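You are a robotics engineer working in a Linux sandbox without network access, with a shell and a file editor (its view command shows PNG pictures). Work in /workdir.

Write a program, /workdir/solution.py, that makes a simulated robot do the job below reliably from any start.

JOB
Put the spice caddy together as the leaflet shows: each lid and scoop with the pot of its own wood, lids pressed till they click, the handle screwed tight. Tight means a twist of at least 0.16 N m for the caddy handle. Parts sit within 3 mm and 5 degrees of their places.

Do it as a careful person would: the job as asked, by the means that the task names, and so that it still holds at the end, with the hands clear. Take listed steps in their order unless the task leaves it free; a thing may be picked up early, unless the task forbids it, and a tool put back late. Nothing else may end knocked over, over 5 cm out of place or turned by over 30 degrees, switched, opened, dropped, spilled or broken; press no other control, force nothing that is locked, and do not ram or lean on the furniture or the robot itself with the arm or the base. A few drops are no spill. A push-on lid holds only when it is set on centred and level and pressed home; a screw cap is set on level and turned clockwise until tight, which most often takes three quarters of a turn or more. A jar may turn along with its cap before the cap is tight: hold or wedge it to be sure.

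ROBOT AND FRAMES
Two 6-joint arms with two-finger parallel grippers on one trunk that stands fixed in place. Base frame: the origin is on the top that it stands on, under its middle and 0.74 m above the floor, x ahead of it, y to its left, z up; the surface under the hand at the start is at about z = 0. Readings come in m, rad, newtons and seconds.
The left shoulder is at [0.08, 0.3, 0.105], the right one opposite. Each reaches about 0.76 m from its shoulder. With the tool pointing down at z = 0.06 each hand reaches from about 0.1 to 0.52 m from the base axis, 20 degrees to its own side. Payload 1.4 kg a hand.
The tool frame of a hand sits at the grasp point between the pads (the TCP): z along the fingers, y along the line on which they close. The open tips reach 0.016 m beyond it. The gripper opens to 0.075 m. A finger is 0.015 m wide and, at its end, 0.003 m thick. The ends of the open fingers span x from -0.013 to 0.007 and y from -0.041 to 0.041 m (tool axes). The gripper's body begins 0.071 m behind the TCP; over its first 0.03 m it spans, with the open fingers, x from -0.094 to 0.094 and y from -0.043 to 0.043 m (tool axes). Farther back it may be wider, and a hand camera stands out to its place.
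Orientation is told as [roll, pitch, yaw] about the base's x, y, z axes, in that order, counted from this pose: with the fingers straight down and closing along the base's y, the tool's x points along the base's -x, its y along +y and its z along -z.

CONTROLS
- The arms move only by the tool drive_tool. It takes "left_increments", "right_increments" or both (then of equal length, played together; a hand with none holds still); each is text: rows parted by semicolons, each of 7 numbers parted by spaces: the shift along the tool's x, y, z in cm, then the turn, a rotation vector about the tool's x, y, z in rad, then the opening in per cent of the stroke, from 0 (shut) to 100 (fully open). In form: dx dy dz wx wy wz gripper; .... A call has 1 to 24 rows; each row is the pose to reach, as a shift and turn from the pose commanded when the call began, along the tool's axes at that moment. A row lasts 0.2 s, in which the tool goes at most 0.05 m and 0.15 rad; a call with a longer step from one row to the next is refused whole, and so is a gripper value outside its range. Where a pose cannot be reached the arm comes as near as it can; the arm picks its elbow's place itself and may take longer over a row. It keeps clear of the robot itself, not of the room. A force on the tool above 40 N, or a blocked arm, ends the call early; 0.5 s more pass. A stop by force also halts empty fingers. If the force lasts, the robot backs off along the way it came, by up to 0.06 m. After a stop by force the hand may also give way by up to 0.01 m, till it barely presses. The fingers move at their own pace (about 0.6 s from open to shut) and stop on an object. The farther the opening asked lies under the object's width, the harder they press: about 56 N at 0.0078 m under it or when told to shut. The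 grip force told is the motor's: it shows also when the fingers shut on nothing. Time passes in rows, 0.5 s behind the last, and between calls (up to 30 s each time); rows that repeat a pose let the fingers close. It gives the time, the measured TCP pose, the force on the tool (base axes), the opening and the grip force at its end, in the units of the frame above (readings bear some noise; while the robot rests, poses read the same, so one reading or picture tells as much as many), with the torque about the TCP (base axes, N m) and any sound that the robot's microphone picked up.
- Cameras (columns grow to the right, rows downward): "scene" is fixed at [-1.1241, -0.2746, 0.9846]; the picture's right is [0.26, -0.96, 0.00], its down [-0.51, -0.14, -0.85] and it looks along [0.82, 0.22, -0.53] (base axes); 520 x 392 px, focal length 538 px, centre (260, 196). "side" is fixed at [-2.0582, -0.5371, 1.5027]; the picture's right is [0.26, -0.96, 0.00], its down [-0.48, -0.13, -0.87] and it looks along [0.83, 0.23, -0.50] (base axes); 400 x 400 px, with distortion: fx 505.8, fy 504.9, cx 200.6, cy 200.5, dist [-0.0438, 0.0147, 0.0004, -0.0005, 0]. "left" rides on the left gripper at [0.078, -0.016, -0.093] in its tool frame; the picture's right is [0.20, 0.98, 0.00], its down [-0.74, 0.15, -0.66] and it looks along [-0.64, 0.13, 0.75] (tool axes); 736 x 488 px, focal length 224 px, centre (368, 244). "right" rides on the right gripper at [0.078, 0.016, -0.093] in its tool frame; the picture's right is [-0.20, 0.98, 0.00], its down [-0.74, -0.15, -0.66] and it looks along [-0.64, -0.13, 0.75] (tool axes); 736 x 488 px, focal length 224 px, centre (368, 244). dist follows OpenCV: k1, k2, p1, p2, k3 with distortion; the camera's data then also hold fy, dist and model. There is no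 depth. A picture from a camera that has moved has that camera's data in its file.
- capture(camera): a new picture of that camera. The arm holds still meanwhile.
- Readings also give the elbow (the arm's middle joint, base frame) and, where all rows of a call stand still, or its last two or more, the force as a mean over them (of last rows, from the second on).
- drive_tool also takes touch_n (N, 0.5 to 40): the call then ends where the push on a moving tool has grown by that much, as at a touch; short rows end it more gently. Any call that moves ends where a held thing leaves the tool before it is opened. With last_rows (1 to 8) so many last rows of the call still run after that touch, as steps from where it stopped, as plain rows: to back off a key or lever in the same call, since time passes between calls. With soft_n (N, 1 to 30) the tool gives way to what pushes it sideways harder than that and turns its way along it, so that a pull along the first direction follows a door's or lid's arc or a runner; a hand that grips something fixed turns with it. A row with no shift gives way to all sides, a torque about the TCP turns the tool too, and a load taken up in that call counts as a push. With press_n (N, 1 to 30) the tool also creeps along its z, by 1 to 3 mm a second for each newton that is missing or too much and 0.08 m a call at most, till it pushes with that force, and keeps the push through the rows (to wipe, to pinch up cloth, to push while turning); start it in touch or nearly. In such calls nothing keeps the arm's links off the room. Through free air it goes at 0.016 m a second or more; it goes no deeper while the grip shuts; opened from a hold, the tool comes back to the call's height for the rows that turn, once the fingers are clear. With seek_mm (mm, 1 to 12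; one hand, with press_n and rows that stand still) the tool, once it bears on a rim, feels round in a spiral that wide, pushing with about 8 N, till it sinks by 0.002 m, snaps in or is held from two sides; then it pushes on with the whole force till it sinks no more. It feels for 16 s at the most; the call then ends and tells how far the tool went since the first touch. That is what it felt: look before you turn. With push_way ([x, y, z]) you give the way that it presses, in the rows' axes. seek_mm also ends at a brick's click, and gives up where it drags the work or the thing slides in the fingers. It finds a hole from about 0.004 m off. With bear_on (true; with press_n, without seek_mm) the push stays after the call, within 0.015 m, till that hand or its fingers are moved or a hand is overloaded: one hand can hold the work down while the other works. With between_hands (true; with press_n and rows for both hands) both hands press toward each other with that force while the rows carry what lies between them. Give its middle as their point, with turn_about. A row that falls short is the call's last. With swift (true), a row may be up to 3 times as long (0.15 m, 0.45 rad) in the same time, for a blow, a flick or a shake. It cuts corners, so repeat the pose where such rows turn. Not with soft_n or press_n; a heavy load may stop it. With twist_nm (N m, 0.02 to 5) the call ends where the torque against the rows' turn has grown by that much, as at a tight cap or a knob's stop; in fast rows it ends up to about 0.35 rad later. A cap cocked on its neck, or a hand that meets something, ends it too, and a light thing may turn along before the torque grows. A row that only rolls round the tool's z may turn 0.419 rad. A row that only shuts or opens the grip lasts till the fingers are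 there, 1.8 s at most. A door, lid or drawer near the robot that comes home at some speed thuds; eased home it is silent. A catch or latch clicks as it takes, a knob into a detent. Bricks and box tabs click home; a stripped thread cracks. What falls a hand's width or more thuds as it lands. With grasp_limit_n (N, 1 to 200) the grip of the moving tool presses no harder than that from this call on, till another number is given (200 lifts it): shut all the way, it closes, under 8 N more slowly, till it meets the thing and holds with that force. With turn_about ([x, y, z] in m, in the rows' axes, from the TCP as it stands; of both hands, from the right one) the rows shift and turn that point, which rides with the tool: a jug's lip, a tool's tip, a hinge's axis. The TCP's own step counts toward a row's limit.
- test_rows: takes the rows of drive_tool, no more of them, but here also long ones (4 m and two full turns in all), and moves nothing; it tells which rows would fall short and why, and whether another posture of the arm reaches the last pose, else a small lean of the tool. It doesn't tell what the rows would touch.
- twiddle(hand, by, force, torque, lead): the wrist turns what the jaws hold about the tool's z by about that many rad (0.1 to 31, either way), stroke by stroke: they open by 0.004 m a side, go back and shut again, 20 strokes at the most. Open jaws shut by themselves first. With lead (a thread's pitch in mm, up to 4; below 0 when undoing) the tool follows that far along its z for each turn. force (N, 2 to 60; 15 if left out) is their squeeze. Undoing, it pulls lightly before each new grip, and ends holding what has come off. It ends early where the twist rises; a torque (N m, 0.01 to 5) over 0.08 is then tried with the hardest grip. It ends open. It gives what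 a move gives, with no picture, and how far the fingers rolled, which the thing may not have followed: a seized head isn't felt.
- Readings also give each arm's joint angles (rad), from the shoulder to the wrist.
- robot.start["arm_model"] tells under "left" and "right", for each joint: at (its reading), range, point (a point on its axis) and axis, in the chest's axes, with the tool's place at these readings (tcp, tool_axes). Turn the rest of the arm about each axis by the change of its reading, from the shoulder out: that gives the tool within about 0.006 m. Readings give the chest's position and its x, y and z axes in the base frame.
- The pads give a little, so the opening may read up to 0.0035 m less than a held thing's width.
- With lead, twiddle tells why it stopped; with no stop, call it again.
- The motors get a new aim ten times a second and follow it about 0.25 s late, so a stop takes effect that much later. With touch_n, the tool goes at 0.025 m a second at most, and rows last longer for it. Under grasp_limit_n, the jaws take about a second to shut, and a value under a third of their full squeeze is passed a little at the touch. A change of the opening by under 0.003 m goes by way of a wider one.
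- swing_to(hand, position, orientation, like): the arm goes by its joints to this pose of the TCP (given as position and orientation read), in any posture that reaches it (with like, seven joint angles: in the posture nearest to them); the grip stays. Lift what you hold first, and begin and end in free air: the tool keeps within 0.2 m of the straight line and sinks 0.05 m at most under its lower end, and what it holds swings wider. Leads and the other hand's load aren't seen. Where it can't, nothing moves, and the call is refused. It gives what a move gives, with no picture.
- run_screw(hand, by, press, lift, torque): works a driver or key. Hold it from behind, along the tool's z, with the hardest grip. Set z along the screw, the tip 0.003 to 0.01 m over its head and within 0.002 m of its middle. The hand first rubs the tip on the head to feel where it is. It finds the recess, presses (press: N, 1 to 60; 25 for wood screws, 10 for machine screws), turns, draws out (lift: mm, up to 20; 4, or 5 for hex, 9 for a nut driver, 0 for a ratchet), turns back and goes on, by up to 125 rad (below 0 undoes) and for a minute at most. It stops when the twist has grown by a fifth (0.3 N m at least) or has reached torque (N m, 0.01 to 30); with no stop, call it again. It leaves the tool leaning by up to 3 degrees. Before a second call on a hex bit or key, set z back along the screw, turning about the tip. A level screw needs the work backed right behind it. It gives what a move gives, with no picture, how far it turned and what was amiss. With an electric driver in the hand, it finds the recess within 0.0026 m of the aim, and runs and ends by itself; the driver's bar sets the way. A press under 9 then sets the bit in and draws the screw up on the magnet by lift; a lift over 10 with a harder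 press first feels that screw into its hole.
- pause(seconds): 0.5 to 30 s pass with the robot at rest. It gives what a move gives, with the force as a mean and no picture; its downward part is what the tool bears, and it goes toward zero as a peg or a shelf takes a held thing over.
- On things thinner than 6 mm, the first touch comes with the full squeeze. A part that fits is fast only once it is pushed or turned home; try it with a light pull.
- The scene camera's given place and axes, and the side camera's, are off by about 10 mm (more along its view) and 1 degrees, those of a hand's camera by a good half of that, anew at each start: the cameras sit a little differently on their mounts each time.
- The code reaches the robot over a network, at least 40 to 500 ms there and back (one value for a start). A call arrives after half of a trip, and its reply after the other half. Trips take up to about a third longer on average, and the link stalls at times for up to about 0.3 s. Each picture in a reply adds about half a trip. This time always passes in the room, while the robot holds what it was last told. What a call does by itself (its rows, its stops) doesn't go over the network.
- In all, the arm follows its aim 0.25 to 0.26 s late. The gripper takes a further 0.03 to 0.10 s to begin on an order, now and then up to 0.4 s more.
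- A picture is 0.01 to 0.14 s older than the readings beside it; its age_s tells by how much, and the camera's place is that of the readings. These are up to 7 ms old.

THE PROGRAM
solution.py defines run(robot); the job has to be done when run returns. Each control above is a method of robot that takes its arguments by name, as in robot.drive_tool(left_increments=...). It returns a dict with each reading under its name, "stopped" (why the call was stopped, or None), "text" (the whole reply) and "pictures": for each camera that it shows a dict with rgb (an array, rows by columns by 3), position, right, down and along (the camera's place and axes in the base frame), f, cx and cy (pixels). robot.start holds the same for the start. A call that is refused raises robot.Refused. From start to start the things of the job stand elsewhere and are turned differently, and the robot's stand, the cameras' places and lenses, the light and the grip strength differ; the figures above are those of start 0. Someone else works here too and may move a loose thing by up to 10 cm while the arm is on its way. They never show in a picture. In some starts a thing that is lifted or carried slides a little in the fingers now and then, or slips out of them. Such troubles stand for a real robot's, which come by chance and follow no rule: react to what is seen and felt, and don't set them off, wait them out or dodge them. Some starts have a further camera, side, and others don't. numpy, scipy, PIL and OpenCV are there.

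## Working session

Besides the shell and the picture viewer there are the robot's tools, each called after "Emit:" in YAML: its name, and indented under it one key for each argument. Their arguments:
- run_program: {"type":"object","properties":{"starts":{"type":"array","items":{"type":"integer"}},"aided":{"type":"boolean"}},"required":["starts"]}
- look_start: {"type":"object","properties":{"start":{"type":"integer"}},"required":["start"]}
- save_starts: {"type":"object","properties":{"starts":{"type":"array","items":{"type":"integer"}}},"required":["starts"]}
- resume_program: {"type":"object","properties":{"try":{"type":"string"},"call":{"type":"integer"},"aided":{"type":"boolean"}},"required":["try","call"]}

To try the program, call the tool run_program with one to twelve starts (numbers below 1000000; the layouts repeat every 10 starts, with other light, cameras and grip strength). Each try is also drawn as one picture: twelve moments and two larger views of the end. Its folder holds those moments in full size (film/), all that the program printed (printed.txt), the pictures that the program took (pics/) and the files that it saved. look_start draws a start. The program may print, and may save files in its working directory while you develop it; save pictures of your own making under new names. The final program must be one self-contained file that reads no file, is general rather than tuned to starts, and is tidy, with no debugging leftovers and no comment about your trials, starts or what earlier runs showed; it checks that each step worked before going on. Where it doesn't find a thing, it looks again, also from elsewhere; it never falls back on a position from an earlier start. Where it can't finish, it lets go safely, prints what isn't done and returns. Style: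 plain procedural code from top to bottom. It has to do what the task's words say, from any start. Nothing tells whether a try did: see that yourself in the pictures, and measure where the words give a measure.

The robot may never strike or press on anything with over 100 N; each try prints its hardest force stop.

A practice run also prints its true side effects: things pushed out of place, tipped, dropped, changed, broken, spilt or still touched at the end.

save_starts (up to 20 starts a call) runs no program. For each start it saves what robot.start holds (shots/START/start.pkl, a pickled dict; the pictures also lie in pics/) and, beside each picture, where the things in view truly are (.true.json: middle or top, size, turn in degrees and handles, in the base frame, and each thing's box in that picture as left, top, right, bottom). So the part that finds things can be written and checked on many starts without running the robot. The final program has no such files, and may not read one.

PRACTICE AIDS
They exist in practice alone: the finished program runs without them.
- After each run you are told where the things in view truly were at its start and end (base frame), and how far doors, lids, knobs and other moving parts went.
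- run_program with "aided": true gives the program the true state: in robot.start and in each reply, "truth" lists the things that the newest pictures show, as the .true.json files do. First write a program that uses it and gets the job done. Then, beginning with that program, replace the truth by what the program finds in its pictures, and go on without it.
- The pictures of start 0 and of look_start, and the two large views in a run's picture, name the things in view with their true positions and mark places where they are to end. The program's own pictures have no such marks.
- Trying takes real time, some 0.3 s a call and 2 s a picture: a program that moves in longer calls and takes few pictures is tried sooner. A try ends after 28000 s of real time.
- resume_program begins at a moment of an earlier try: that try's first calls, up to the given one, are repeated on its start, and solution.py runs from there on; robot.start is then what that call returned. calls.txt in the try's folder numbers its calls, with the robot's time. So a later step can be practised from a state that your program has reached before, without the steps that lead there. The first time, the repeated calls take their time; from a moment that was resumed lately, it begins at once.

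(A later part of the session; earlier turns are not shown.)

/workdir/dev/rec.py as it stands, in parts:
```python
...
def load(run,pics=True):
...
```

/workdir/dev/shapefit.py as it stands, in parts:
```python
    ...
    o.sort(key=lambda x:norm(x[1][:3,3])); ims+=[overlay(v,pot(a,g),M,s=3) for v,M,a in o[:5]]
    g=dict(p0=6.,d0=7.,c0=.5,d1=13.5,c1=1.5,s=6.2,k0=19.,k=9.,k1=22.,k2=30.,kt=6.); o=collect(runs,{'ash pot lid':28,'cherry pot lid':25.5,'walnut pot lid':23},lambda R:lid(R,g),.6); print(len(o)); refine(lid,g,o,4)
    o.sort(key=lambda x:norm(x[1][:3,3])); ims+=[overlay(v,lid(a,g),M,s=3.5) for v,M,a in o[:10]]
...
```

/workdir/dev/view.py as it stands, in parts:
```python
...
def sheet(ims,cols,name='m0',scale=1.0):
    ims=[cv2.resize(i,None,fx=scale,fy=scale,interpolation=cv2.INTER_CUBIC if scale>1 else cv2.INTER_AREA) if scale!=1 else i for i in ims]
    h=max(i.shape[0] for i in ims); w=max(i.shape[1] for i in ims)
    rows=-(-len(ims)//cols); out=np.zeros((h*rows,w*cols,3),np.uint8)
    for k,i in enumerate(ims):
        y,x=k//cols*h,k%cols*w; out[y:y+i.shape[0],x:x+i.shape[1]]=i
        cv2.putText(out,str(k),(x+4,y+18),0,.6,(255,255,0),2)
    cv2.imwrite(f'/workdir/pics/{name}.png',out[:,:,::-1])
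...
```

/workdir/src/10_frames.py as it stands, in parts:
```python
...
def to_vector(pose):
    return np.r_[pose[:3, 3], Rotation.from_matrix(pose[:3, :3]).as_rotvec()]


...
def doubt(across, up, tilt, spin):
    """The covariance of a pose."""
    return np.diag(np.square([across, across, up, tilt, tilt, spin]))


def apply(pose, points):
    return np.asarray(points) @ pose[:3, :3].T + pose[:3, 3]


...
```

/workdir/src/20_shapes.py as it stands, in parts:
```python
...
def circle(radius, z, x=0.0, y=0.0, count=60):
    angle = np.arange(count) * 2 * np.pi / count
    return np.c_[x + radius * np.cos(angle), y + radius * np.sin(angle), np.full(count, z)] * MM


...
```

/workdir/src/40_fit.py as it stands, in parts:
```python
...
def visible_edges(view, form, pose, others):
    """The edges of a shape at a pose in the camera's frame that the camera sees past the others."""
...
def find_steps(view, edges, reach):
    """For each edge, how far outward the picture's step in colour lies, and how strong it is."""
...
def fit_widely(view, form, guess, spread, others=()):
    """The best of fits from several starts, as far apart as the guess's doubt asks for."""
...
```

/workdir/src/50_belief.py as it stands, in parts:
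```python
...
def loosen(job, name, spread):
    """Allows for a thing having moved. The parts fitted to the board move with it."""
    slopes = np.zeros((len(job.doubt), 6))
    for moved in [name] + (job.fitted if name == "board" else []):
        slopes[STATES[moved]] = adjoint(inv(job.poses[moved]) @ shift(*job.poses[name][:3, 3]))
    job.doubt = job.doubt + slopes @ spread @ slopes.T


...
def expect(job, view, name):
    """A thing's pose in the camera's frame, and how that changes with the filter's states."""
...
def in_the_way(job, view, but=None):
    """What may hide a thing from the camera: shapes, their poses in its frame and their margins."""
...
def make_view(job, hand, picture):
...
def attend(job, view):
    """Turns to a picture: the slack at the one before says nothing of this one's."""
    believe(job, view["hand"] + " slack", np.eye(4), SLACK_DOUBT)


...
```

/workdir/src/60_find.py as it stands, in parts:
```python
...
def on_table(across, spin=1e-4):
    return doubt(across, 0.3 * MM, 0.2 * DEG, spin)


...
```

```bash
cd /workdir; cat src/70_move.py src/80_grasp.py src/90_job.py
```

```text
# ---------------------------------------------------------------- keeping clear

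# Balls that cover a finger (z, y beyond its pad, radius, the x of each) and the rest of the hand.
FINGER_BALLS = np.array([(x, y, z, r) for z, y, r, row in (
    (14, 1.4, 1.5, (-4.3, 0, 4.3)), (5, 2.4, 2.5, (-12, -5, 3.3)), (-4, 3.2, 3.5, (-20, -9, 2.5)),
    (-13, 4, 4.5, (-27, -17, -8, 1.5)), (-26, 7.5, 7, (-37, -24, -12, -1)), (-40, 11, 9.5, (-48, -33, -18, -3)),
    (-55, 15, 12, (-60, -42, -24, -6))) for x in row]) * MM
BODY_BALLS = np.array([(x, y, -80, 21) for x in (-75, -53, -31, -8) for y in (-28, 0, 28)]
                      + [(-44, 0, z, 38) for z in (-115, -145, -175)] + [(20, 0, -113, 14), (50, 0, -113, 14)]) * MM
TRUNK_BALLS = np.array([(0, 0, 0.02, 0.06), (0, 0, 0.07, 0.06)]
                       + [(-0.2 * (z - 0.1), 0, z, 0.045) for z in np.arange(0.1, 0.7, 0.04)])
FOOT_BALLS = np.array([(0, 0, z, 0.055) for z in (-0.08, -0.04, 0, 0.04)]
                      + [(x, y, -0.115, 0.03) for x in (-0.02, 0.02) for y in (-0.08, -0.05, 0.05, 0.08)])


def carried(poses, balls):
    """Balls (x, y, z, radius) given in the frame of these poses."""
    centres = balls[:, :3] @ np.swapaxes(poses[..., :3, :3], -1, -2) + poses[..., None, :3, 3]
    return np.concatenate([centres, np.broadcast_to(balls[:, 3:], centres.shape[:-1] + (1,))], axis=-1)


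def hand_balls(hand, opening):
    finger = FINGER_BALLS + [0, opening / 2, 0, 0]
    return np.vstack([finger, finger * [1, -1, 1, 1], BODY_BALLS, [(0.088, -0.016 * SIDES[hand], -0.108, 0.022)]])


def link_balls(hand, joints):
    upper, fore, wrist, _ = links(hand, joints)
    return np.concatenate([carried(pose, np.array([(0, 0, z, 0.05) for z in np.linspace(*span)]))
                           for pose, span in ((upper, (0.1, UPPER_ARM, 4)), (fore, (0.06, FOREARM, 5)),
                                              (wrist, (-WRIST, -WRIST, 1)))], axis=-2)


def part_balls(name):
    """Balls that cover a part, in its own frame."""
    points = SHAPES[name]["edges"]["at"]
    cells = np.unique(np.rint(points / (12 * MM)), axis=0, return_index=True)[1]
    return np.c_[points[cells], np.full(len(cells), 2 * MM)]


def room(job, balls, but=()):
    """How far each ball is from the things that stand about, up to 0.06 m."""
    gaps = np.full(balls.shape[:-1], 0.06)
    for name in standing(job):
        if name not in but:
            x, y, z, length, width, rounding, height = SHAPES[name]["blocks"].T
            points = apply(inv(job.poses[name]), balls[..., :3])
            extent = np.array([(np.abs(x) + length + rounding).max(), (np.abs(y) + width + rounding).max(),
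                               (z + height).max()])
            near = (np.abs(points) < extent + 0.06 + balls[..., 3:]).all(axis=-1)
            px, py, pz = points[near].T[..., None]
            aside = np.hypot(np.maximum(np.abs(px - x) - length, 0), np.maximum(np.abs(py - y) - width, 0)) - rounding
            above = np.abs(pz - z) - height
            distance = np.hypot(np.maximum(aside, 0), np.maximum(above, 0)) + np.minimum(np.maximum(aside, above), 0)
            gaps[near] = np.minimum(gaps[near], distance.min(axis=-1) - balls[near][:, 3])
    return gaps


def robot_balls(job, hand):
    """What one hand has to keep clear of on the robot: the trunk, both arms' feet and the other arm."""
    other = "left" if hand == "right" else "right"
    joints = job.joints[other]
    return np.vstack([TRUNK_BALLS, link_balls(other, joints), carried(tool_at(other, joints), hand_balls(other, STROKE)[-18:])]
                     + [carried(shift(*arm_base(side)), FOOT_BALLS) for side in SIDES])


def between(balls, others):
    """How far each ball is from the nearest of the others."""
    return (cdist(balls[..., :3].reshape(-1, 3), others[:, :3]) - others[:, 3]).min(axis=1).reshape(balls.shape[:-1]) - balls[..., 3]


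def clearance(job, hand, joints, opening, load=None, but=()):
    """The least gap round the arm, the hand and its load, at each row of joint readings."""
    balls = hand_balls(hand, opening)
    if load:
        balls = np.vstack([balls, carried(load["pose"], part_balls(load["name"]))])
    balls, arm = carried(true_tool(job, hand, joints), balls), link_balls(hand, joints)
    fixed = robot_balls(job, hand)
    gaps = np.minimum(np.minimum(room(job, balls, but), between(balls, fixed)), balls[..., 2] - balls[..., 3])
    return np.minimum(gaps.min(axis=-1), np.minimum(room(job, arm), between(arm, fixed[:len(TRUNK_BALLS)])).min(axis=-1))


def pose_steps(poses):
    """The shift and the turn from each pose to the next."""
    cosine = (dot(poses[1:, :3, :3], poses[:-1, :3, :3]).sum(axis=-1) - 1) / 2
    return norm(np.diff(poses[:, :3, 3], axis=0), axis=1), np.arccos(np.clip(cosine, -1, 1))


def joint_line(hand, start, end, stride, swing):
    """Joint angles from start to end, in steps of the tool no longer than a stride and a swing."""
    shifts, turns = pose_steps(tool_at(hand, np.linspace(start, end, 11)))
    return np.linspace(start, end, 1 + max(1, int(np.ceil(10 * max(shifts.max() / stride, turns.max() / swing)))))


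def lookout(hand, bearing, pitch):
    """The arm drawn up, with its camera looking out over the table."""
    return np.array([-SIDES[hand] * bearing, -0.3, np.pi - pitch - 1.18, 1.48, np.pi / 2, 0])


def find_route(job, hand, start, end):
    """The shortest way by up to two further postures that keeps clear of everything, or None."""
    opening, load, random = job.openings[hand], job.held.get(hand), np.random.default_rng(0)
    opening = job.reply[hand + "_opening"] if load else opening
    vias = []
    for joints in (start, end):
        vias.append(lookout(hand, -SIDES[hand] * joints[0], 15 * DEG))
        for rise in (0.03, 0.06, 0.1, 0.15):
            raised = joints_for(hand, shift(z=rise) @ tool_at(hand, joints))
            vias.append(np.minimum(raised, HIGHEST - 0.07))
    for _ in range(40):
        bearing, pitch = random.uniform(*np.sort([start[0], end[0]]) + [-0.3, 0.3]), random.uniform(0, 0.7)
        shoulder, wrist = random.uniform(-0.6, 0.7), random.uniform(0.9, 1.48)
        vias.append([bearing, shoulder, np.pi + np.pi / 2 - pitch - shoulder - wrist - np.pi / 2, wrist,
                     *(start[4:] + end[4:]) / 2])
    nodes = np.array([start, end] + [via for via in vias if leeway(np.array(via)) > 0.04])
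    tools, gaps = tool_at(hand, nodes)[:, :3, 3], clearance(job, hand, nodes, opening, load)
    lengths = cdist(tools, tools) + 0.08 * cdist(nodes, nodes)
    least = {}

    def margin(a, b):
        """The margin that a stretch keeps; less is asked near a start or an end that has less."""
        if (a, b) not in least:
            line = joint_line(hand, nodes[a], nodes[b], 0.012, 0.1)
            gap = clearance(job, hand, line, opening, load)
            allowed = (gaps[:2] - 2 * MM + 0.15 * cdist(tool_at(hand, line)[:, :3, 3], tools[:2])).min(axis=1)
            least[a, b] = np.where(gap >= allowed, 1.0, gap).min()
        return least[a, b]

    for wanted in (0.022, 0.012, 0.005):
        free = [k for k in range(2, len(nodes)) if gaps[k] > wanted]
        routes = [(0, 1)] + [(0, a, 1) for a in free] + [(0, a, b, 1) for a in free for b in free if a != b]
        for route in sorted(routes, key=lambda route: sum(lengths[a, b] for a, b in zip(route, route[1:]))):
            stretches = sorted(zip(route, route[1:]), key=lambda pair: min(pair) > 1)
            if all(margin(a, b) > wanted for a, b in stretches):
                return nodes[list(route)]
    return None


# ---------------------------------------------------------------- moving

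class Setback(Exception):
    """A step did not work out, and has to be tried anew."""


# How far each joint's command runs ahead before friction lets the joint follow.
PLAY = np.array([3.2, 9.0, 9.5, 8.0, 5.5, 3.2]) * 1e-3


def drive(job, hand, line, touching=False, **options):
    """Plays rows of joint readings, making up for the joints' play; gives why it was stopped, if it was.

    In free air, what a joint falls short is put down to friction, and the next call adds to it.
    While touching, it is put down to the touch, and the next call takes it back.
    """
    start = last = job.joints[hand]
    orders, lead = [start + job.leads[hand]], np.clip(job.leads[hand], -PLAY, PLAY)
    for joints in line:
        moves = np.abs(joints - last) > 1.2e-3
        lead, last = np.where(moves, PLAY * np.sign(joints - last), lead), np.where(moves, joints, last)
        orders += list(joint_line(hand, orders[-1], last + lead, 0.045, 0.14)[1:])
    poses, per_cent = tool_at(hand, orders), 100 * job.openings[hand] / STROKE
    for first in range(0, len(poses) - 1, 24):
        steps = [to_vector(inv(poses[first]) @ pose) for pose in poses[first + 1:first + 25]]
        rows = [" ".join(f"{number:.4f}" for number in (*100 * step[:3], *step[3:], per_cent)) for step in steps]
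        job.reply = job.robot.drive_tool(**{hand + "_increments": "; ".join(rows)}, **options)
        if job.reply["stopped"]:
            break
    job.joints[hand] = joints_for(hand, read_pose(job.reply, hand))
    job.leads[hand] = orders[-1] - job.joints[hand]
    if not touching or job.reply["stopped"]:
        followed = (job.joints[hand] - start) * np.sign(lead) > 3e-3
        job.leads[hand] = np.where(followed, PLAY * np.sign(lead), np.clip(job.leads[hand], -PLAY, PLAY))
    note("drive", hand[0], len(poses) - 1, options or "", "miss", (read_pose(job.reply, hand) - tool_at(hand, line[-1]))[:3, 3] / MM, "F", job.reply[hand + "_ft_force"], job.reply[hand + "_opening"], job.reply["stopped"] or "", {k: v for k, v in job.reply.items() if not k.startswith(("left", "right", "chest", "te", "time", "stopped", "pictures", "truth"))} or "")
    return job.reply["stopped"]


def follow(job, hand, line, rests=2, touching=False):
    """Goes along rows of joint readings, and comes to rest at the last."""
    if drive(job, hand, [*line] + [line[-1]] * rests, touching):
        raise Setback(f"the {hand} arm was stopped: {job.reply['stopped']}")


def travel(job, hand, joints):
    """Brings the arm into a posture, round whatever is in the way."""
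    route = find_route(job, hand, job.joints[hand], joints)
    if route is None:
        raise Setback(f"there is no clear way for the {hand} arm")
    note("travel", hand, len(route), (joints / DEG).round())
    follow(job, hand, np.vstack([joint_line(hand, a, b, 0.035, 0.12) for a, b in zip(route, route[1:])])[1:])


def straight(job, hand, tool, stride=0.012):
    """The joint readings on the tool's straight way to a pose."""
    now = true_tool(job, hand)
    step = to_vector(inv(now) @ tool)
    count = 1 + int(max(norm(step[:3]) / stride, norm(step[3:]) / 0.08))
    line = joints_to_reach(job, hand, np.array([now @ to_pose(step * k / count) for k in range(1, count + 1)]))
    if np.isnan(line).any():
        raise Setback(f"the {hand} arm cannot reach that far")
    return line


def nudge(job, hand, tool, point, touching=False, pace=0.012):
    """Eases the tool toward a pose, caring most for where a point of it comes to be sideways.

    A joint that turns back lands less surely than one that goes on, so it is left still where the others can make up for it.
    """
    joints = job.joints[hand]
    wanted = straight(job, hand, tool)[-1] - joints
    poses = true_tool(job, hand, joints + wanted + np.vstack([np.zeros(6), 1e-5 * np.eye(6)])) @ shift(*point)
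    levers = np.array([to_vector(shift(*-poses[0, :3, 3]) @ pose @ inv(poses[0]) @ shift(*poses[0, :3, 3])) for pose in poses[1:]]).T
    levers = levers / 1e-5 / np.array([0.3 * MM, 0.3 * MM, 1.2 * MM, 0.5 * DEG, 0.5 * DEG, 0.7 * DEG])[:, None]
    choices = []
    for free in map(np.array, product([False, True], repeat=6)):
        step = np.zeros(6)
        step[free] = np.linalg.lstsq(levers[:, free], levers @ wanted, rcond=None)[0]
        scatter = free * (0.5e-3 + 0.25 * np.abs(PLAY * np.sign(step) - np.clip(job.leads[hand], -PLAY, PLAY)))
        choices.append((np.sum((levers @ (step - wanted)) ** 2) + np.sum((levers * scatter) ** 2), step))
    step = min(choices, key=lambda choice: choice[0])[1]
    follow(job, hand, np.linspace(joints, joints + step, 3 + int(np.abs(step).max() / pace))[1:], 2, touching)


def settle(job, hand, tool, within=0.5 * MM, tries=4, stride=0.012):
    """Takes the tool straight to a pose, and makes up for what the readings fall short of it."""
    for _ in range(tries):
        miss = to_vector(inv(true_tool(job, hand)) @ tool)
        if norm(miss[:3]) < within and norm(miss[3:]) < within / 0.06:
            break
        follow(job, hand, straight(job, hand, tool, stride))


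def set_fingers(job, hand, opening, **options):
    job.openings[hand] = min(opening, STROKE)
    drive(job, hand, [job.joints[hand]], True, **options)


# ---------------------------------------------------------------- choosing how to hold a part

PAD = np.array([-1, 0, 8]) * MM
HOVER = 45 * MM


def grasp(point, spin, pitch, floor, width, cost=0.0):
    """The tool's pose in a part's frame with the pads at a point, their tips above a floor; in mm and degrees."""
    pitch = pitch * DEG
    height = max(point[2], floor + 7.5 * np.cos(pitch) + max(6.8 * np.sin(pitch), -4 * np.sin(pitch)))
    return {"pose": shift(point[0] * MM, point[1] * MM, height * MM) @ facing(spin * DEG, pitch) @ shift(*-PAD),
            "width": width * MM, "cost": cost}


def grasps_of(name):
    kind, pitches = SHAPES[name]["kind"], (-30, -20, -10, 0, 10, 20, 30, 38, 46, 53, 60, 68)
    if kind == "handle":
        return [grasp((0, 0, 95), 0, pitch, 0, 32) for pitch in pitches]
    if kind == "pot":
        return [grasp((0, 0, 33 + max(0, pitch - 40) / 2), 0, pitch, 0, 2 * WOODS[name.split()[0]][0]) for pitch in pitches]
    if kind == "lid":
        return [grasp((0, 0, 24), 0, pitch, 16, 18.4) for pitch in pitches]
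    return ([grasp((-9, 0, 0), spin, pitch, 3, 12) for spin in (0, 180) for pitch in pitches]
            + [grasp((19.5, 0, 0), spin + half, pitch, 4, 30, 1.0)
               for spin in (-45, -25, 0, 25, 45) for half in (0, 180) for pitch in pitches[:-2]])


def wide_for(width):
    """The opening with which the fingers go round something of this width."""
    return min(STROKE, width + 22 * MM)


def stance_costs(job, hand, name, tools, opening):
    """What speaks against having the tool at each of these poses, with the part between its fingers."""
    costs = np.full(len(tools), np.inf)
    joints = joints_to_reach(job, hand, np.array([shift(z=rise) @ tools for rise in (0, HOVER / 2, HOVER)]))
    play = leeway(joints).min(axis=0)
    good = play > 0.06
    if good.any():
        joints, play, tools = joints[:, good], play[good], tools[good]
        balls = carried(true_tool(job, hand, joints), hand_balls(hand, opening))
        tips = np.arange(balls.shape[-2]) % len(FINGER_BALLS) < 9
        tips[2 * len(FINGER_BALLS):] = False
        gaps = np.minimum(room(job, balls, [name]), between(balls, robot_balls(job, hand)))
        ground = np.minimum(room(job, balls, [thing for thing in THINGS if thing not in ("board", name)]), balls[..., 2] - balls[..., 3])
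        gaps = np.where(tips, room(job, balls, [name, "board", "rest"]), np.minimum(gaps, ground))
        gap = np.minimum(gaps.min(axis=(0, 2)), room(job, link_balls(hand, joints[0])).min(axis=-1))
        sight_line = np.c_[np.linspace(job.mounts[hand][:3, 3], PAD, 8)[:-2], np.full(6, 0.0)]
        view = room(job, carried(tools, sight_line), [name]).min(axis=-1)
        slant = np.arccos(np.clip(-tools[:, 2, 2], -1, 1))
        costs[good] = (np.where(gap < 2 * MM, np.inf, 3 * ramp(gap, 12 * MM, 2 * MM) ** 2) + 2 * ramp(play, 0.25, 0.06) ** 2
                       + 2 * ramp(view, 20 * MM, 0) + (slant / 0.6) ** 2 + (tools[:, 2, 0] > 0) * slant
                       + 0.2 * (joints[0, :, 5] / 1.5) ** 2 + (joints[0, :, 4] - np.pi / 2) ** 2)
    return costs


def stances(job, hand, name, pose, grasps, spare):
    """For each grasp of a part at a pose: the best pose of the tool, and what speaks against it."""
    spins = turn("z", np.arange(24) * 15 * DEG if SHAPES[name]["round"] else [0.0])
    tools = pose @ spins @ np.array([grasp["pose"] for grasp in grasps])[:, None]
    costs, widths = np.zeros(tools.shape[:2]), np.array([grasp["width"] for grasp in grasps])
    for width in set(widths):
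        chosen = tools[widths == width]
        costs[widths == width] = stance_costs(job, hand, name, chosen.reshape(-1, 4, 4),
                                              min(STROKE, width + spare)).reshape(chosen.shape[:2])
    return tools[np.arange(len(grasps)), costs.argmin(axis=1)], costs.min(axis=1)


PICK_SPARE, PLACE_SPARE = 20 * MM, 8 * MM


def pose_costs(job, name, pose, spare):
    """What speaks against each hand and grasp at a part's pose."""
    return np.array([stances(job, hand, name, pose, grasps_of(name), spare)[1] for hand in SIDES])


def free_spots(job, name):
    """Poses at which a part could be put down on the open table."""
    inland = cv2.erode(job.table.astype(np.uint8), np.ones((29, 29))) > 0
    points = CELLS[::8, ::8][(inland & (cv2.blur(job.bare.astype(np.float32), (15, 15)) > 0.6))[::8, ::8]]
    balls = np.c_[points, np.full(len(points), 0.01), np.full(len(points), 0.03)]
    good = (room(job, balls, [name]) > 0.03) & (between(balls, robot_balls(job, "left")) > 0.03)
    good &= np.abs(norm(points - arm_base("left")[:2], axis=1) - 0.33) < 0.13
    points = points[good][np.argsort(norm(points[good] - job.poses[name][:2, 3], axis=1))][:40:2]
    return [shift(*point) @ pose for point in points for pose in resting_poses(name)[::3]]


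def plan_move(job, name, goal):
    """The hand, the grasp and the pose to which a part goes next: its goal, or a spot on the way."""
    extra = np.array([grasp["cost"] for grasp in grasps_of(name)])
    here, there = pose_costs(job, name, job.poses[name], PICK_SPARE), 2 * pose_costs(job, name, goal, PLACE_SPARE)
    plans = [((here + there + extra).min(), here + there + extra, goal)]
    if plans[0][0] > 4 + here.min() + there.min():
        for spot in free_spots(job, name):
            halfway = pose_costs(job, name, spot, PICK_SPARE) + extra
            plans.append((3 + (here + halfway).min() + (halfway + there).min(), here + halfway, spot))
    cost, costs, pose = min(plans, key=lambda plan: plan[0])
    if not np.isfinite(cost):
        raise Setback(f"no hand can take the {name} to its place")
    hand, index = np.unravel_index(np.argmin(costs), costs.shape)
    note("plan", name, list(SIDES)[hand], index, "direct" if pose is goal else pose[:2, 3], round(plans[0][0], 1), round(cost, 1), round(here.min(), 1), round(there.min(), 1))
    return list(SIDES)[hand], grasps_of(name)[index], pose


# ---------------------------------------------------------------- picking up and putting down

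ENTRY = {"handle": 14 * MM, "pot": 8 * MM, "lid": 4.5 * MM, "scoop": 12 * MM}
HELD_DOUBT = np.diag(np.square([3 * MM, 1 * MM, 3 * MM, 2 * DEG, 6 * DEG, 2 * DEG]))


def raised(pose, rise):
    return shift(z=rise) @ pose


def park(job, hand):
    joints = lookout(hand, PARKED[hand], 10 * DEG)
    if np.abs(job.joints[hand] - joints).max() > 0.15:
        travel(job, hand, joints)


def pick(job, hand, name, grasp):
    """Takes a part up, and lifts it clear."""
    park(job, "left" if hand == "right" else "right")
    tool = stances(job, hand, name, job.poses[name], [grasp], PICK_SPARE)[0][0]
    hold = inv(job.poses[name]) @ tool
    job.openings[hand] = min(STROKE, grasp["width"] + PICK_SPARE)
    travel(job, hand, joints_to_reach(job, hand, raised(tool, HOVER)))
    for rise in (12 * MM, 0):
        loosen(job, name, on_table(2 * MM, 1e-4 if SHAPES[name]["round"] else 2 * DEG))
        view = take_view(job, hand)
        if name not in check_things(job, view, [name]):
            raise Setback(f"the {name} is not where it was")
        settle(job, hand, raised(job.poses[name] @ hold, rise), 1 * MM)
    set_fingers(job, hand, 0)
    job.held[hand] = {"name": name, "pose": inv(true_tool(job, hand)) @ job.poses.pop(name)}
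    note("gripped", name, job.reply[hand + "_opening"], grasp["width"], job.reply[hand + "_finger_force"])
    follow(job, hand, straight(job, hand, raised(true_tool(job, hand), HOVER)))


def measure_held(job, view):
    """Finds how the part lies in the fingers."""
    hand = view["hand"]
    held, back = job.held[hand], inv(job.mounts[hand])
    lever = adjoint(inv(held["pose"]) @ shift(*PAD))
    seen = fit_widely(view, SHAPES[held["name"]], back @ held["pose"], lever @ HELD_DOUBT @ lever.T,
                      in_the_way(job, view, held["name"])[:1])
    pose = job.mounts[hand] @ seen["pose"]
    note("held", round(seen["support"], 2), round(seen["count"]), to_vector(inv(held["pose"]) @ pose) / [MM, MM, MM, DEG, DEG, DEG])
    if seen["support"] > 0.5:
        held["pose"] = pose
    return seen["support"] > 0.5


def held_pose(job, hand):
    return true_tool(job, hand) @ job.held[hand]["pose"]


def line_up(job, hand, name, goal):
    """Carries the part to just above its goal; gives a function for the tool's pose at a height above it."""
    held, entry = job.held[hand], ENTRY[SHAPES[name]["kind"]] if goal is None else 0
    base = "board" if goal is None else hand + " base"
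    goal = job.poses["board"] @ PLACES[name] if goal is None else goal
    grasp = {"pose": inv(held["pose"]), "width": job.reply[hand + "_opening"]}
    tool = stances(job, hand, name, goal, [grasp], PLACE_SPARE)[0][0]
    seat = inv(job.poses[base]) @ tool @ held["pose"]
    travel(job, hand, joints_to_reach(job, hand, raised(tool, entry + 25 * MM)))
    for attempt in range(5):
        loosen(job, "board", on_table(1.5 * MM, 0.7 * DEG))
        view = take_view(job, hand)
        if not measure_held(job, view):
            raise Setback(f"the {name} is not to be seen in the fingers")
        seen = check_things(job, view, ["board"])
        miss = to_vector(inv(raised(job.poses[base] @ seat, entry + 4 * MM)) @ held_pose(job, hand))
        note("line up", seen, miss / [MM, MM, MM, DEG, DEG, DEG])
        if norm(miss[:2]) < 0.7 * MM and abs(miss[2]) < 2.5 * MM and norm(miss[3:]) < 1.2 * DEG:
            break
        settle(job, hand, raised(job.poses[base] @ seat, entry + 4 * MM) @ inv(held["pose"]), 0.4 * MM)
    return job.poses[base] @ seat


def let_go(job, hand):
    """Opens the fingers a little, and rises clear of the part."""
    name, pose = job.held[hand]["name"], held_pose(job, hand)
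    set_fingers(job, hand, job.reply[hand + "_opening"] + PLACE_SPARE)
    del job.held[hand]
    believe(job, name, pose, doubt(2 * MM, 2 * MM, 2 * DEG, 1e-4 if SHAPES[name]["round"] else 3 * DEG))
    follow(job, hand, straight(job, hand, raised(true_tool(job, hand), HOVER)))
```

```bash
cd /workdir; cat solution.py dev/core.py dev/devrun.py dev/rec.py dev/pics.py dev/surv2.py dev/plan0.py dev/ov.py dev/data.py
```

```text
import sys; sys.path.insert(0,'/workdir/dev')
from devrun import *
def run(robot):
    job=start(robot); P0=core.PLAY.copy(); rng=np.random.default_rng(1); h='left'; pt=np.array([0,0,.04]); res={}
    follow(job,h,straight(job,h,raised(true_tool(job,h),.02)))
    for k in range(10):
        r,p=[(.3,0),(.36,10),(.25,10),(.42,20),(.33,30)][k%5]; b=-.5-.05*k
        T=shift(.06+r*np.cos(b),.3+r*np.sin(b),.1)@facing(b+rng.uniform(-.5,.5),p*DEG)
        for tag,f,mode,pace in (('A',0,0,.012),('C',.7,0,.002),('D',.7,1,.012),('E',1,1,.012),('F',.85,1,.04)):
            core.PLAY=P0*f; follow(job,h,straight(job,h,shift(*rng.normal(0,.02,2),.04)@T,.03),0)
            follow(job,h,straight(job,h,shift(*rng.normal(0,.002,2),.026)@T,.03)); E=[]
            for rise in (14,8,4,0):
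                G=raised(T,rise*MM)
                if mode: nudge(job,h,G,pt,pace=pace)
                else: follow(job,h,straight(job,h,G,pace))
                e=(apply(true_tool(job,h),pt)-apply(G,pt))*1000; E.append([norm(e[:2]),abs(e[2]),norm(to_vector(inv(G)@true_tool(job,h))[3:])/DEG])
            res.setdefault(tag,[]).append(E)
    for tag,E in res.items(): E=np.array(E); print(tag,'lat rms',np.sqrt((E[...,0]**2).mean(0)).round(2),'max',E[...,0].max(0).round(1),'z',np.sqrt((E[...,1]**2).mean(0)).round(1),'ang',np.sqrt((E[...,2]**2).mean(0)).round(1))
import glob
NOTES=[]
def note(*a): NOTES.append(' '.join(str(x) for x in a))
for _f in sorted(glob.glob('/workdir/src/[0-9]*.py')): exec(compile(open(_f).read(),_f,'exec'))
np.set_printoptions(precision=4,suppress=True,linewidth=170,legacy='1.25')
"dev helpers: logging, checkpoints"
import core
from core import *
from rec import Rec
import pickle,os,traceback
def start(robot,ck=None):
    robot=Rec(robot); f=open('notes.txt','w')
    def note(*a):
        with np.printoptions(precision=1):
            f.write('%d %s\n'%(robot.n+robot.n0,' '.join(str(round(x,4) if isinstance(x,float) else x) for x in a))); f.flush()
    core.note=note; robot.n0=0
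    if ck:
        job=pickle.load(open(glob.glob(f'/workdir/runs/{ck[0]}*')[0]+f'/ck{ck[1]}.pkl','rb')); robot.n0=ck[1]; job.robot=robot; job.shapes=dict(SHAPES)
        if not hasattr(job,'leads'): job.leads={h:np.zeros(6) for h in SIDES}; job.joints={h:joints_for(h,read_pose(job.reply,h)) for h in SIDES}
    else: job=new_job(robot)
    return job
def checkpoint(job,tag=''):
    r,s=job.robot,job.shapes; job.robot=job.shapes=None; pickle.dump(job,open(f'ck{r.n+r.n0}.pkl','wb')); job.robot,job.shapes=r,s; core.note('CHECKPOINT',tag)
def say(*a): core.note(*a)
def state(job,h,tag=''):
    r=job.reply; say(tag,'pos',(np.array(r[h+'_position'])*1000),'F',r[h+'_ft_force'],'T',r[h+'_torque'],r['text'][-150:].replace('\n','|') if tag.endswith('!') else '')
import pickle,json,numpy as np,cv2
class Rec:
    "dev-only proxy that logs calls and replies"
    def __init__(s,robot):
        s._r=robot; s.start=robot.start; s.Refused=robot.Refused; s.f=open('log.pkl','wb'); s.n=0; s.truth={}; s.put('start',{},robot.start)
    def put(s,name,kw,r):
        r=dict(r)
        for t in r.get('truth') or []: s.truth[t['name']]=t
        if r.get('pictures'): r['pictures']={c:{**p,'rgb':cv2.imencode('.png',p['rgb'],[cv2.IMWRITE_PNG_COMPRESSION,1])[1]} for c,p in r['pictures'].items()}
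        pickle.dump((name,kw,r),s.f); s.f.flush()
    def __getattr__(s,name):
        def call(**kw):
            r=getattr(s._r,name)(**kw); s.n+=1; s.put(name,kw,r); return r
        return call
def load(run,pics=True):
    import glob
    f=open(glob.glob(f'/workdir/runs/{run}*')[0]+'/log.pkl','rb'); out=[]
    while True:
        try: name,kw,r=pickle.load(f)
        except (EOFError,pickle.UnpicklingError): return out
        if r.get('pictures') and pics: r['pictures']={c:{**p,'rgb':cv2.imdecode(p['rgb'],1)} for c,p in r['pictures'].items()}
        out.append((name,kw,r))
"python pics.py run n0 calls... : hand pictures, upright"
from data import *
import sys
L=load(sys.argv[1]); n0=int(sys.argv[2]); ims=[]
for c in sys.argv[3:]:
    k=int(c)-n0
    while not L[k][2].get('pictures'): k-=1
    ims.append(list(L[k][2]['pictures'].values())[0]['rgb'][::-1,::-1].copy())
sheet(ims,2)
from surv import *
def full(s,verbose=False):
    job,views,truth,res=base(s); find_table(job,views); ok=[find_leaflet(job,views),find_rest(job,views)]
    for least in (.8,.6): find_parts(job,views,list(PLACES),least)
    tab={n:'' for n in standing(job)}
    for v in views:
        attend(job,v)
        for n in standing(job):
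            r=sight(job,v,n); tab[n]+='.' if r is None else '+' if r else '-'
    return job,views,truth,tab
if __name__=='__main__':
  for s in map(int,sys.argv[1:]):
    t0=time.time(); NOTES.clear(); job,views,truth,tab=full(s)
    print(s,*[(job.offsets[h]/DEG).round(1) for h in SIDES],round(time.time()-t0,1),'missing',[n for n in THINGS if n not in job.poses])
    if len(sys.argv)<4:
        print('; '.join(NOTES))
        for n in standing(job):
            if n in truth: print('   %-13s'%n,tab[n],*err(job,truth,n),round(tilt_of(job.poses[n])/DEG),truth[n]['tilt'])
    else: print('    ',' '.join('%.0f'%norm(err(job,truth,n)[0]) for n in standing(job) if n in truth),'|',' '.join(x.split()[-2] for x in NOTES if 'found' in x),'|',' '.join('%d/%d'%(v.count('+'),v.count('-')) for v in tab.values()))
from surv import *
import pickle,os
def mk(s):
    job,views,truth,res=base(s); find_table(job,views); b=apply(job.poses['board'],[0,0,.017])-truth['board']['centre']; b[2]=0
    find_leaflet(job,views)
    for n,t in truth.items():
        if n not in('board','leaflet'): believe(job,n,shift(*b)@tpose(t),on_table(.002))
    job.robot=None; pickle.dump(job,open(f'job{s}.pkl','wb'))
def park(job):
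    job.reply=dict(job.reply)
    for h in SIDES:
        T=tool_at(h,lookout(h,PARKED[h],10*DEG)); job.reply[h+'_position']=T[:3,3]; job.reply[h+'_orientation']=Rotation.from_matrix((T@inv(DOWN))[:3,:3]).as_euler('xyz')
if __name__=='__main__':
  for s in map(int,sys.argv[1:]):
    if not os.path.exists(f'job{s}.pkl'): mk(s)
    job=pickle.load(open(f'job{s}.pkl','rb')); park(job); out=[]; t0=time.time()
    for n in PLACES:
        goal=job.poses['board']@PLACES[n]; o=n[0]+n.split()[-1][:3]+':'
        for k in range(3):
            try: h,g,P=plan_move(job,n,goal)
            except Setback: o+='FAIL'; P=goal; break
            G=g['pose']; o+='%s%d%s'%(h[0].upper(),round(np.arcsin(-G[2,0])/DEG),'b' if g['cost'] else '')+'(%s)'%NOTES[-1].split()[-3]; job.poses[n]=P
            if P is goal: break
        job.poses[n]=goal; out.append(o)
    print(s,' '.join(out),round(time.time()-t0))
from bundle import *
import pickle,sys
def edgeplot(v,form,pose,oth,size=380):
    e=visible_edges(v,form,pose,oth); off,st=find_steps(v,e,2); u=e['pixels']; c=(u.min(0)+u.max(0))/2; s=size/((u.max(0)-u.min(0)).max()+14)
    M=np.array([[-s,0,size/2+s*c[0]],[0,-s,size/2+s*c[1]]]); im=cv2.warpAffine((255*(v['rgb']/255)**.7).astype(np.uint8),M,(size,size),flags=cv2.INTER_CUBIC)
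    tol=.6+.25*MM*v['f']/apply(pose,e['at'])[:,2]
    for q,o,g,t in zip(u@M[:,:2].T+M[:,2],off,st,tol): cv2.circle(im,(int(q[0]*16),int(q[1]*16)),20,(0,0,255) if g<3 else (0,255,0) if abs(o)<t else (255,0,0) if o>0 else (255,0,255),-1,cv2.LINE_AA,4)
    return im
if __name__=='__main__':
    O=[o for s in range(20,30) for o in pickle.load(open(f'obs{s}.pkl','rb')) if sys.argv[1] in o[0]]; O.sort(key=lambda o:norm(o[2][:3,3])); ims=[]
    for n,v,P,C,oth in O[:12]:
        v=dict(v,rgb=v['rgb'].astype(np.float32)); r=fit(v,SHAPES[n],P,C+SHAPE_DOUBT,oth); print(n,round(norm(P[:3,3]),2),round(r['support'],2),end='; '); ims.append(edgeplot(v,SHAPES[n],r['pose'],oth))
    sheet(ims,4)
from core import *
from rec import load
from view import sheet
def shots(run):
    "hand pictures with the last readings and the truth known so far"
    out=[]; last=None; truth={}
    for k,(name,kw,r) in enumerate(load(run)):
        for t in r.get('truth') or []: truth[t['name']]=t
        if 'left_position' in r: last=r
        if name=='capture' or name=='start':
            for h,p in r['pictures'].items():
                if h in SIDES: out.append(dict(hand=h,pic=p,state=last,truth=dict(truth),call=k,seen=r.get('truth')))
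    return out
def tpose(t): return shift(*t['centre'][:2],t['centre'][2]-t['size'][2]/2)@turn('z',t['yaw']*DEG)
NAMES={'caddy board':'board','caddy handle':'handle','scoop rest':'rest','leaflet':'leaflet'}
for w in ('ash','cherry','walnut'): NAMES.update({w+' spice pot':w+' pot',w+' pot lid':w+' lid',w+' spice scoop':w+' scoop'})
```

View /workdir/start0/pics/000_scene.png

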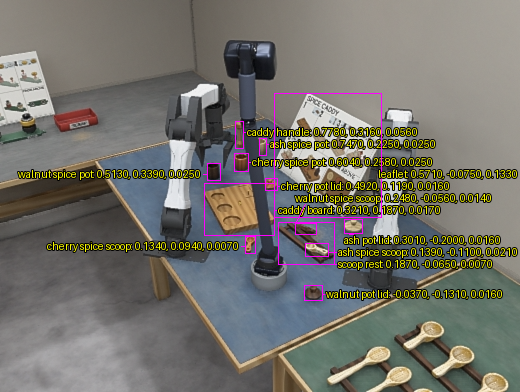

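```bash
cd /workdir; ls runs | tail -30; ls runs/011_start31 | head -30; cat dev/surv.py dev/view.py; ls dev; grep -n "" runs/011_start31/notes.txt | tail -30 | cut -c1-220
```

```text
002_start4
003_start4
004_start4
005_start4
006_start20
006_start21
006_start22
006_start23
006_start24
006_start25
006_start26
006_start27
006_start28
006_start29
007_start31
008_start31
009_start31
010_start31
011_start31
012_start31
012_start42
calls.txt
ck226.pkl
ck252.pkl
ck257.pkl
ck264.pkl
ck290.pkl
ck295.pkl
ck304.pkl
ck331.pkl
ck336.pkl
film
film.png
log.pkl
notes.txt
pics
printed.txt
solution.py
from data import *
import time,sys
class R: pass
def load_survey(s):
    S=shots(f'006_start{s}'); r=R(); r.start=S[0]['state']; job=new_job(r); views=[]
    for x in S:
        job.reply=x['state']
        if x['state'][x['hand']+'_opening']>.07: views.append(make_view(job,x['hand'],x['pic']))
    truth={NAMES[n]:t for n,t in S[-1]['truth'].items() if n in NAMES}
    return job,views,truth
def err(job,truth,n):
    t=truth[n]; P=job.poses[n]; c=apply(P,[0,0,t['size'][2]/2])
    b=apply(job.poses['board'],[0,0,.017])-truth['board']['centre']; b[2]=0
    return ((c-b-t['centre'])*1000).round(1), round((np.degrees(yaw_of(P))-t['yaw']+180)%360-180,1)
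def base(s):
    job,views,truth=load_survey(s)
    for h in SIDES:
        V=[v for v in views if v['hand']==h]; assert measure_mount(job,h,V); measure_table_colour(job,h,V)
    ok=find_board(job,[v for v in views if v['hand']=='left']); res=[]
    for v in views: attend(job,v); res.append(sight(job,v,'board'))
    return job,views,truth,res
if __name__=='__main__':
    ims=[]
    for s in range(20,30):
        t0=time.time(); job,views,truth,res=base(s)
        print(s,''.join({None:'.',True:'+',False:'-'}[r if r is None else bool(r)] for r in res),err(job,truth,'board'),*[(job.offsets[h]/DEG).round(1) for h in SIDES],round(time.time()-t0,1))
        if s in(20,24,29): ims+=[np.dstack([(127+127*from_above(job,views,p,z)[::-1,::-1]).clip(0,255).astype(np.uint8)]*3) for p,z in((paperness,0),(dark_woodenness,.012),(tableness,0),(woodenness,.012))]
    sheet(ims,4,scale=1.5)
import sys,pickle,cv2,numpy as np
def caps(run):
    log=pickle.load(open(f'/workdir/runs/{run}/log.pkl','rb'))
    return [r for t,r in log if t=='cap']
def sheet(ims,cols,name='m0',scale=1.0):
    ims=[cv2.resize(i,None,fx=scale,fy=scale,interpolation=cv2.INTER_CUBIC if scale>1 else cv2.INTER_AREA) if scale!=1 else i for i in ims]
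    h=max(i.shape[0] for i in ims); w=max(i.shape[1] for i in ims)
    rows=-(-len(ims)//cols); out=np.zeros((h*rows,w*cols,3),np.uint8)
    for k,i in enumerate(ims):
        y,x=k//cols*h,k%cols*w; out[y:y+i.shape[0],x:x+i.shape[1]]=i
        cv2.putText(out,str(k),(x+4,y+18),0,.6,(255,255,0),2)
    cv2.imwrite(f'/workdir/pics/{name}.png',out[:,:,::-1])
def up(r): 
    im=r['pictures'][r['cam']]['rgb']; return im[::-1,::-1].copy() if r['cam'] in('left','right') else im
def camR(p): return np.array([p['right'],p['down'],p['along']]).T
def proj(p,X):
    c=(np.asarray(X,float)-p['position'])@camR(p); return c[...,:2]/c[...,2:]*p['f']+[p['cx'],p['cy']]
def rect(p,O,U,V,ur,vr,res=.0005):
    "resample the picture on a plane"
    u=np.arange(ur[0],ur[1],res); v=np.arange(vr[1],vr[0],-res)
    X=np.asarray(O)+u[None,:,None]*np.asarray(U)+v[:,None,None]*np.asarray(V)
    px=(proj(p,X)-.5).astype(np.float32)
    return cv2.remap(p['rgb'],px[...,0],px[...,1],cv2.INTER_CUBIC)
def grid(im,ur,vr,res=.0005,step=.01,lab=2):
    im=im.copy(); o=im.copy()
    for k in range(int(np.ceil(ur[0]/step)),int(ur[1]/step)+1):
        x=int(round((k*step-ur[0])/res)); cv2.line(o,(x,0),(x,im.shape[0]),(0,255,0) if k else (255,0,0),1)
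    for k in range(int(np.ceil(vr[0]/step)),int(vr[1]/step)+1):
        y=int(round((vr[1]-k*step)/res)); cv2.line(o,(0,y),(im.shape[1],y),(0,255,0) if k else (255,0,0),1)
    im=cv2.addWeighted(im,.75,o,.25,0)
    for k in range(int(np.ceil(ur[0]/step)),int(ur[1]/step)+1):
        if k%lab==0: cv2.putText(im,'%g'%round(k*step*1000),(int((k*step-ur[0])/res)-10,im.shape[0]-4),0,.4,(255,255,0),1)
    for k in range(int(np.ceil(vr[0]/step)),int(vr[1]/step)+1):
        if k%lab==0: cv2.putText(im,'%g'%round(k*step*1000),(2,int((vr[1]-k*step)/res)+4),0,.4,(255,255,0),1)
    return im
def zoom(im,x0,x1,y0,y1,s=4,gamma=1,step=10):
    "crop with pixel-index grid labels"
    c=(255*(im[y0:y1,x0:x1]/255.)**gamma).astype(np.uint8)
    c=cv2.resize(c,None,fx=s,fy=s,interpolation=cv2.INTER_CUBIC); o=c.copy()
    for x in range(-(-x0//step)*step,x1,step): cv2.line(o,(int((x-x0+.5)*s),0),(int((x-x0+.5)*s),9999),(0,255,0),1)
    for y in range(-(-y0//step)*step,y1,step): cv2.line(o,(0,int((y-y0+.5)*s)),(9999,int((y-y0+.5)*s)),(0,255,0),1)
    c=cv2.addWeighted(c,.85,o,.15,0)
    for x in range(-(-x0//step)*step,x1,step):
        if x%(2*step)==0: cv2.putText(c,str(x),(int((x-x0)*s)-10,c.shape[0]-4),0,.4,(255,255,0),1)
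    for y in range(-(-y0//step)*step,y1,step):
        if y%(2*step)==0: cv2.putText(c,str(y),(2,int((y-y0)*s)+6),0,.4,(255,255,0),1)
    return c
__pycache__
a.txt
b.txt
board0.pkl
bundle.py
cal0.py
cal1.pkl
cal1.py
cal2.py
cal3.py
col0.py
core.py
data.py
devrun.py
fing0.py
fing1.py
fit0.py
fr0.py
fr1.py
fr2.py
job20.pkl
job21.pkl
job22.pkl
job23.pkl
job24.pkl
job25.pkl
job26.pkl
job27.pkl
job28.pkl
job29.pkl
kin0.py
lay2.py
layouts.py
lib.py
meas0.py
mkjobs.py
obs20.pkl
obs21.pkl
obs22.pkl
obs23.pkl
obs24.pkl
obs25.pkl
obs26.pkl
obs27.pkl
obs28.pkl
obs29.pkl
ov.py
p.out
pics.py
plan0.py
prof.py
rec.py
shape2.py
shape3.py
shape4.py
shapefit.py
surv.py
surv2.py
view.py
131:317 line up ['board', 'handle', 'cherry pot', 'cherry lid', 'rest'] [ 0.8  5.6 -0.8  1.8 -1.  -0.2]
132:318 drive l 3  miss [-0.3 -0.2  3.7] F [-1.4, 1.5, -0.7] 0.0442  
133:319 drive l 3  miss [ 0.3  0.1 -0.7] F [-2.2, 2.5, -1.0] 0.0442  
134:320 drive l 3  miss [ 0.2 -0.8 -0.4] F [2.4, -0.6, 0.2] 0.0442  
135:321 drive l 3  miss [-0.3 -0.4 -1.2] F [2.0, -0.8, 0.4] 0.0442  
136:322 held 0.79 101 [-0.6 -4.9  2.1 -1.7  0.1 -0.2]
137:322 line up ['board', 'handle', 'cherry pot', 'cherry lid'] [-1.6 -4.6  1.3 -1.9  0.2  0.2]
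138:323 drive l 3  miss [ 0.3 -0.5 -0.2] F [4.3, -2.6, -0.2] 0.0443  
139:324 drive l 3  miss [-2.5  0.7 -0.6] F [0.7, -0.8, -0.7] 0.0443  
140:325 drive l 3  miss [ 2.8 -0.3  1.1] F [-0.2, 0.2, -1.2] 0.0443  
141:326 drive l 3  miss [-2.3  0.7 -1.4] F [4.0, -2.3, 1.2] 0.0443  
142:327 held 0.81 103 [-0.1 -0.7  0.3 -0.2  0.1 -0.2]
143:327 line up ['board', 'handle', 'cherry pot', 'cherry lid'] [-1.  -3.4 -1.2 -0.5  0.4 -0.2]
144:328 drive l 3  miss [ 1.1 -0.9  1.5] F [-0.6, 0.0, -1.4] 0.0445  
145:329 drive l 3  miss [ 0.3 -0.8 -0.3] F [2.7, -0.6, 0.5] 0.0444  
146:330 drive l 3  miss [-0.7  0.7 -0.9] F [-0.7, 0.4, -0.7] 0.0444  
147:331 drive l 3  miss [-0.6  0.5  0.1] F [-1.6, 1.2, -1.9] 0.0443  
148:331 CHECKPOINT lined
149:332 drive l 8  miss [ 1.2 -1.9 12.4] F [1.2, -1.6, 7.9] 0.0442  
150:332   down [ 2.2  1.7  9.3 12.8 -9.4 -2.6]
151:333 drive l 3  miss [ 2.  -0.9  9.7] F [1.3, -1.1, 6.5] 0.0442  
152:334 drive l 1  miss [ 1.1  0.2 -0.8] F [1.7, -1.7, 0.6] 0.052  
153:335 drive l 6  miss [-0.1  0.5  0.2] F [-0.3, -0.4, -0.9] 0.052  
154:336 ['board', 'handle', 'cherry pot', 'cherry lid'] [ 1.2  2.4  9.6 13.7 -9.9  1.4] truth [79.4 46.8 42. ] 118.0 19
155:336 CHECKPOINT placed walnut pot
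156:336 plan ash lid right 6 [0.1 0.1] 5.4 4.8 0.8 0.2
157:336 travel left 2 [-50. -17. 102.  85.  90.   0.]
158:337 drive l 19  miss [ 0.  -1.5 -0.6] F [1.8, 1.0, 1.6] 0.052  
159:337 travel right 2 [24. 53. 42. 57. 87. -7.]
160:338 drive r 19  miss [1.9 3.8 6.7] F [2.4, 1.6, 2.7] 0.0378  
```

```bash
cd /workdir; cat runs/010_start31/solution.py; grep -v "drive" runs/010_start31/notes.txt | tail -12 | cut -c1-200; df -h /workdir | tail -1; du -sh runs; cd dev; python - <<'E'
from rec import load
L=load('010',False)
print(L[-3][0],L[-3][1]); print(L[-3][2]['text'])
print([k for k in L[-3][2]])
E
```

```text
import sys; sys.path.insert(0,'/workdir/dev')
from devrun import *
def run(robot):
    job=start(robot,('009_start31',167)); h='left'; name='handle'
    axis=job.poses['board']@PLACES[name]
    def about(T,a): return axis@turn('z',a)@inv(axis)@T
    T0=about(true_tool(job,h),-45*DEG); c=(T0@job.held[h]['pose'])[:3,3]-axis[:3,3]; T0=shift(-c[0],-c[1])@T0
    def tz():
        r=job.reply; return r[h+'_torque'][2], r.get(h+'_mean force')[2]
    def tr(): 
        t=job.robot.truth; return [(t[n]['centre'],t[n]['yaw'],t[n]['tilt']) for n in('caddy handle','caddy board') if n in t]
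    tot=1035; n=0
    for stroke in range(8):
        for a in np.arange(30,-46,-15):
            follow(job,h,straight(job,h,about(raised(T0,-7*MM),a*DEG)),touching=True); tot+=15
            say('   turn',tot,*tz(),job.reply['text'].split('chest axes')[1][60:])
            if tz()[0]>.13: take_view(job,h); say('   truth',str(tr())); n+=1; checkpoint(job)
            if tz()[0]>.6 or n>7: return
        follow(job,h,straight(job,h,about(T0,-45*DEG)),touching=True,rests=0)
        set_fingers(job,h,42*MM)
        follow(job,h,joints_to_reach(job,h,np.array([about(T0,x*DEG) for x in np.linspace(-45,45,19)])))
        set_fingers(job,h,0); checkpoint(job)
207 CHECKPOINT 
208    turn 1410 0.04 5.34 
209    turn 1425 0.08 4.97 
210    turn 1440 0.21 6.63 
211    truth [([0.351, 0.199, 0.076], 162.0, 0), ([0.358, 0.199, 0.017], -92.0, 0)]
211 CHECKPOINT 
212    turn 1455 0.43 7.33 
213    truth [([0.351, 0.199, 0.076], 149.0, 0), ([0.358, 0.199, 0.017], -92.0, 0)]
213 CHECKPOINT 
214    turn 1470 0.65 2.07 
215    truth [([0.354, 0.2, 0.076], 136.0, 0), ([0.362, 0.198, 0.017], -104.0, 0)]
215 CHECKPOINT 
/dev/vda        252G  2.5G   79G   4% /
413M	runs
capture {'camera': 'left'}
taken
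['stopped', 'text', 'taken', 'truth', 'pictures']
```

```bash
cd /workdir/dev; cat > replay.py <<'E'
"offline: job state of a run at a call, and its picture"
from data import *
import pickle,gzip,os,sys
def folder(run): return sorted(glob.glob(f'/workdir/runs/{run}*'))[0]
def load_ck(run,n):
    p=folder(run)+f'/ck{n}.pkl'; job=pickle.load(gzip.open(p+'.gz') if os.path.exists(p+'.gz') else open(p,'rb')); job.shapes=dict(SHAPES); return job
def edgeplot(v,form,pose,oth,size=380):
    e=visible_edges(v,form,pose,oth); off,st=find_steps(v,e,2); u=e['pixels']; c=(u.min(0)+u.max(0))/2; s=size/((u.max(0)-u.min(0)).max()+30)
    M=np.array([[-s,0,size/2+s*c[0]],[0,-s,size/2+s*c[1]]]); im=cv2.warpAffine((255*(v['rgb']/255)**.7).astype(np.uint8),M,(size,size),flags=cv2.INTER_CUBIC)
    tol=.6+.25*MM*v['f']/apply(pose,e['at'])[:,2]
    for q,o,g,t in zip(u@M[:,:2].T+M[:,2],off,st,tol): cv2.circle(im,(int(q[0]*16),int(q[1]*16)),20,(0,0,255) if g<3 else (0,255,0) if abs(o)<t else (255,0,0) if o>0 else (255,0,255),-1,cv2.LINE_AA,4)
    return im
def view_at(run,n):
    "job and view just after the capture that is call n"
    job=load_ck(run,n); n0=int(open(folder(run)+'/n0.txt').read()); L=load(run,False); p=L[n-n0][2]['pictures']; h=list(p)[0]
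    return job,make_view(job,h,{**p[h],'rgb':cv2.imdecode(p[h]['rgb'],1)})
E
cat > t1.py <<'E'
from replay import *
job=load_ck('011',336); L=load('011'); r=L[-1][2]; job.reply=L[-2][2]
v=make_view(job,'right',r['pictures']['right']); attend(job,v); n='ash lid'; loosen(job,n,on_table(.002))
P,S=expect(job,v,n); C=S@job.doubt@S.T+SHAPE_DOUBT; print(np.sqrt(np.diag(C))/[MM,MM,MM,DEG,DEG,DEG]); oth=in_the_way(job,v,n)
s=fit_widely(v,SHAPES[n],P,C,oth); print(s['support'],s['count'],s['strain'],to_vector(inv(P)@s['pose'])/[MM,MM,MM,DEG,DEG,DEG])
s2=fit_widely(v,SHAPES[n],P,C*9,oth); print(s2['support'],s2['count'],s2['strain'],to_vector(inv(P)@s2['pose'])/[MM,MM,MM,DEG,DEG,DEG])
print(job.poses[n][:3,3],[t for t in r['truth'] if 'ash pot lid' in t['name']])
sheet([edgeplot(v,SHAPES[n],p,oth) for p in (P,s['pose'],s2['pose'])],3)
E
export OMP_NUM_THREADS=1 OPENBLAS_NUM_THREADS=1; python t1.py
```

```text
[2.3288 2.4854 1.2827 0.3969 0.4007 0.3724]
0.9597388374343596 71.51349660131936 5.157169398363126 [ 0.4533  3.1988  6.4162  0.0606 -0.3641 -0.0419]
0.9735354667566579 73.57284240042895 1.868092717996135 [-0.2035  2.9974  7.0462 -0.0441 -0.2253 -0.0478]
[ 0.5662 -0.0637  0.    ] [{'name': 'ash pot lid', 'centre': [0.564, -0.063, 0.016], 'size': [0.056, 0.056, 0.032], 'yaw': -101.0, 'tilt': 0, 'foot_top_z': [0.0, 0.032]}]
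```

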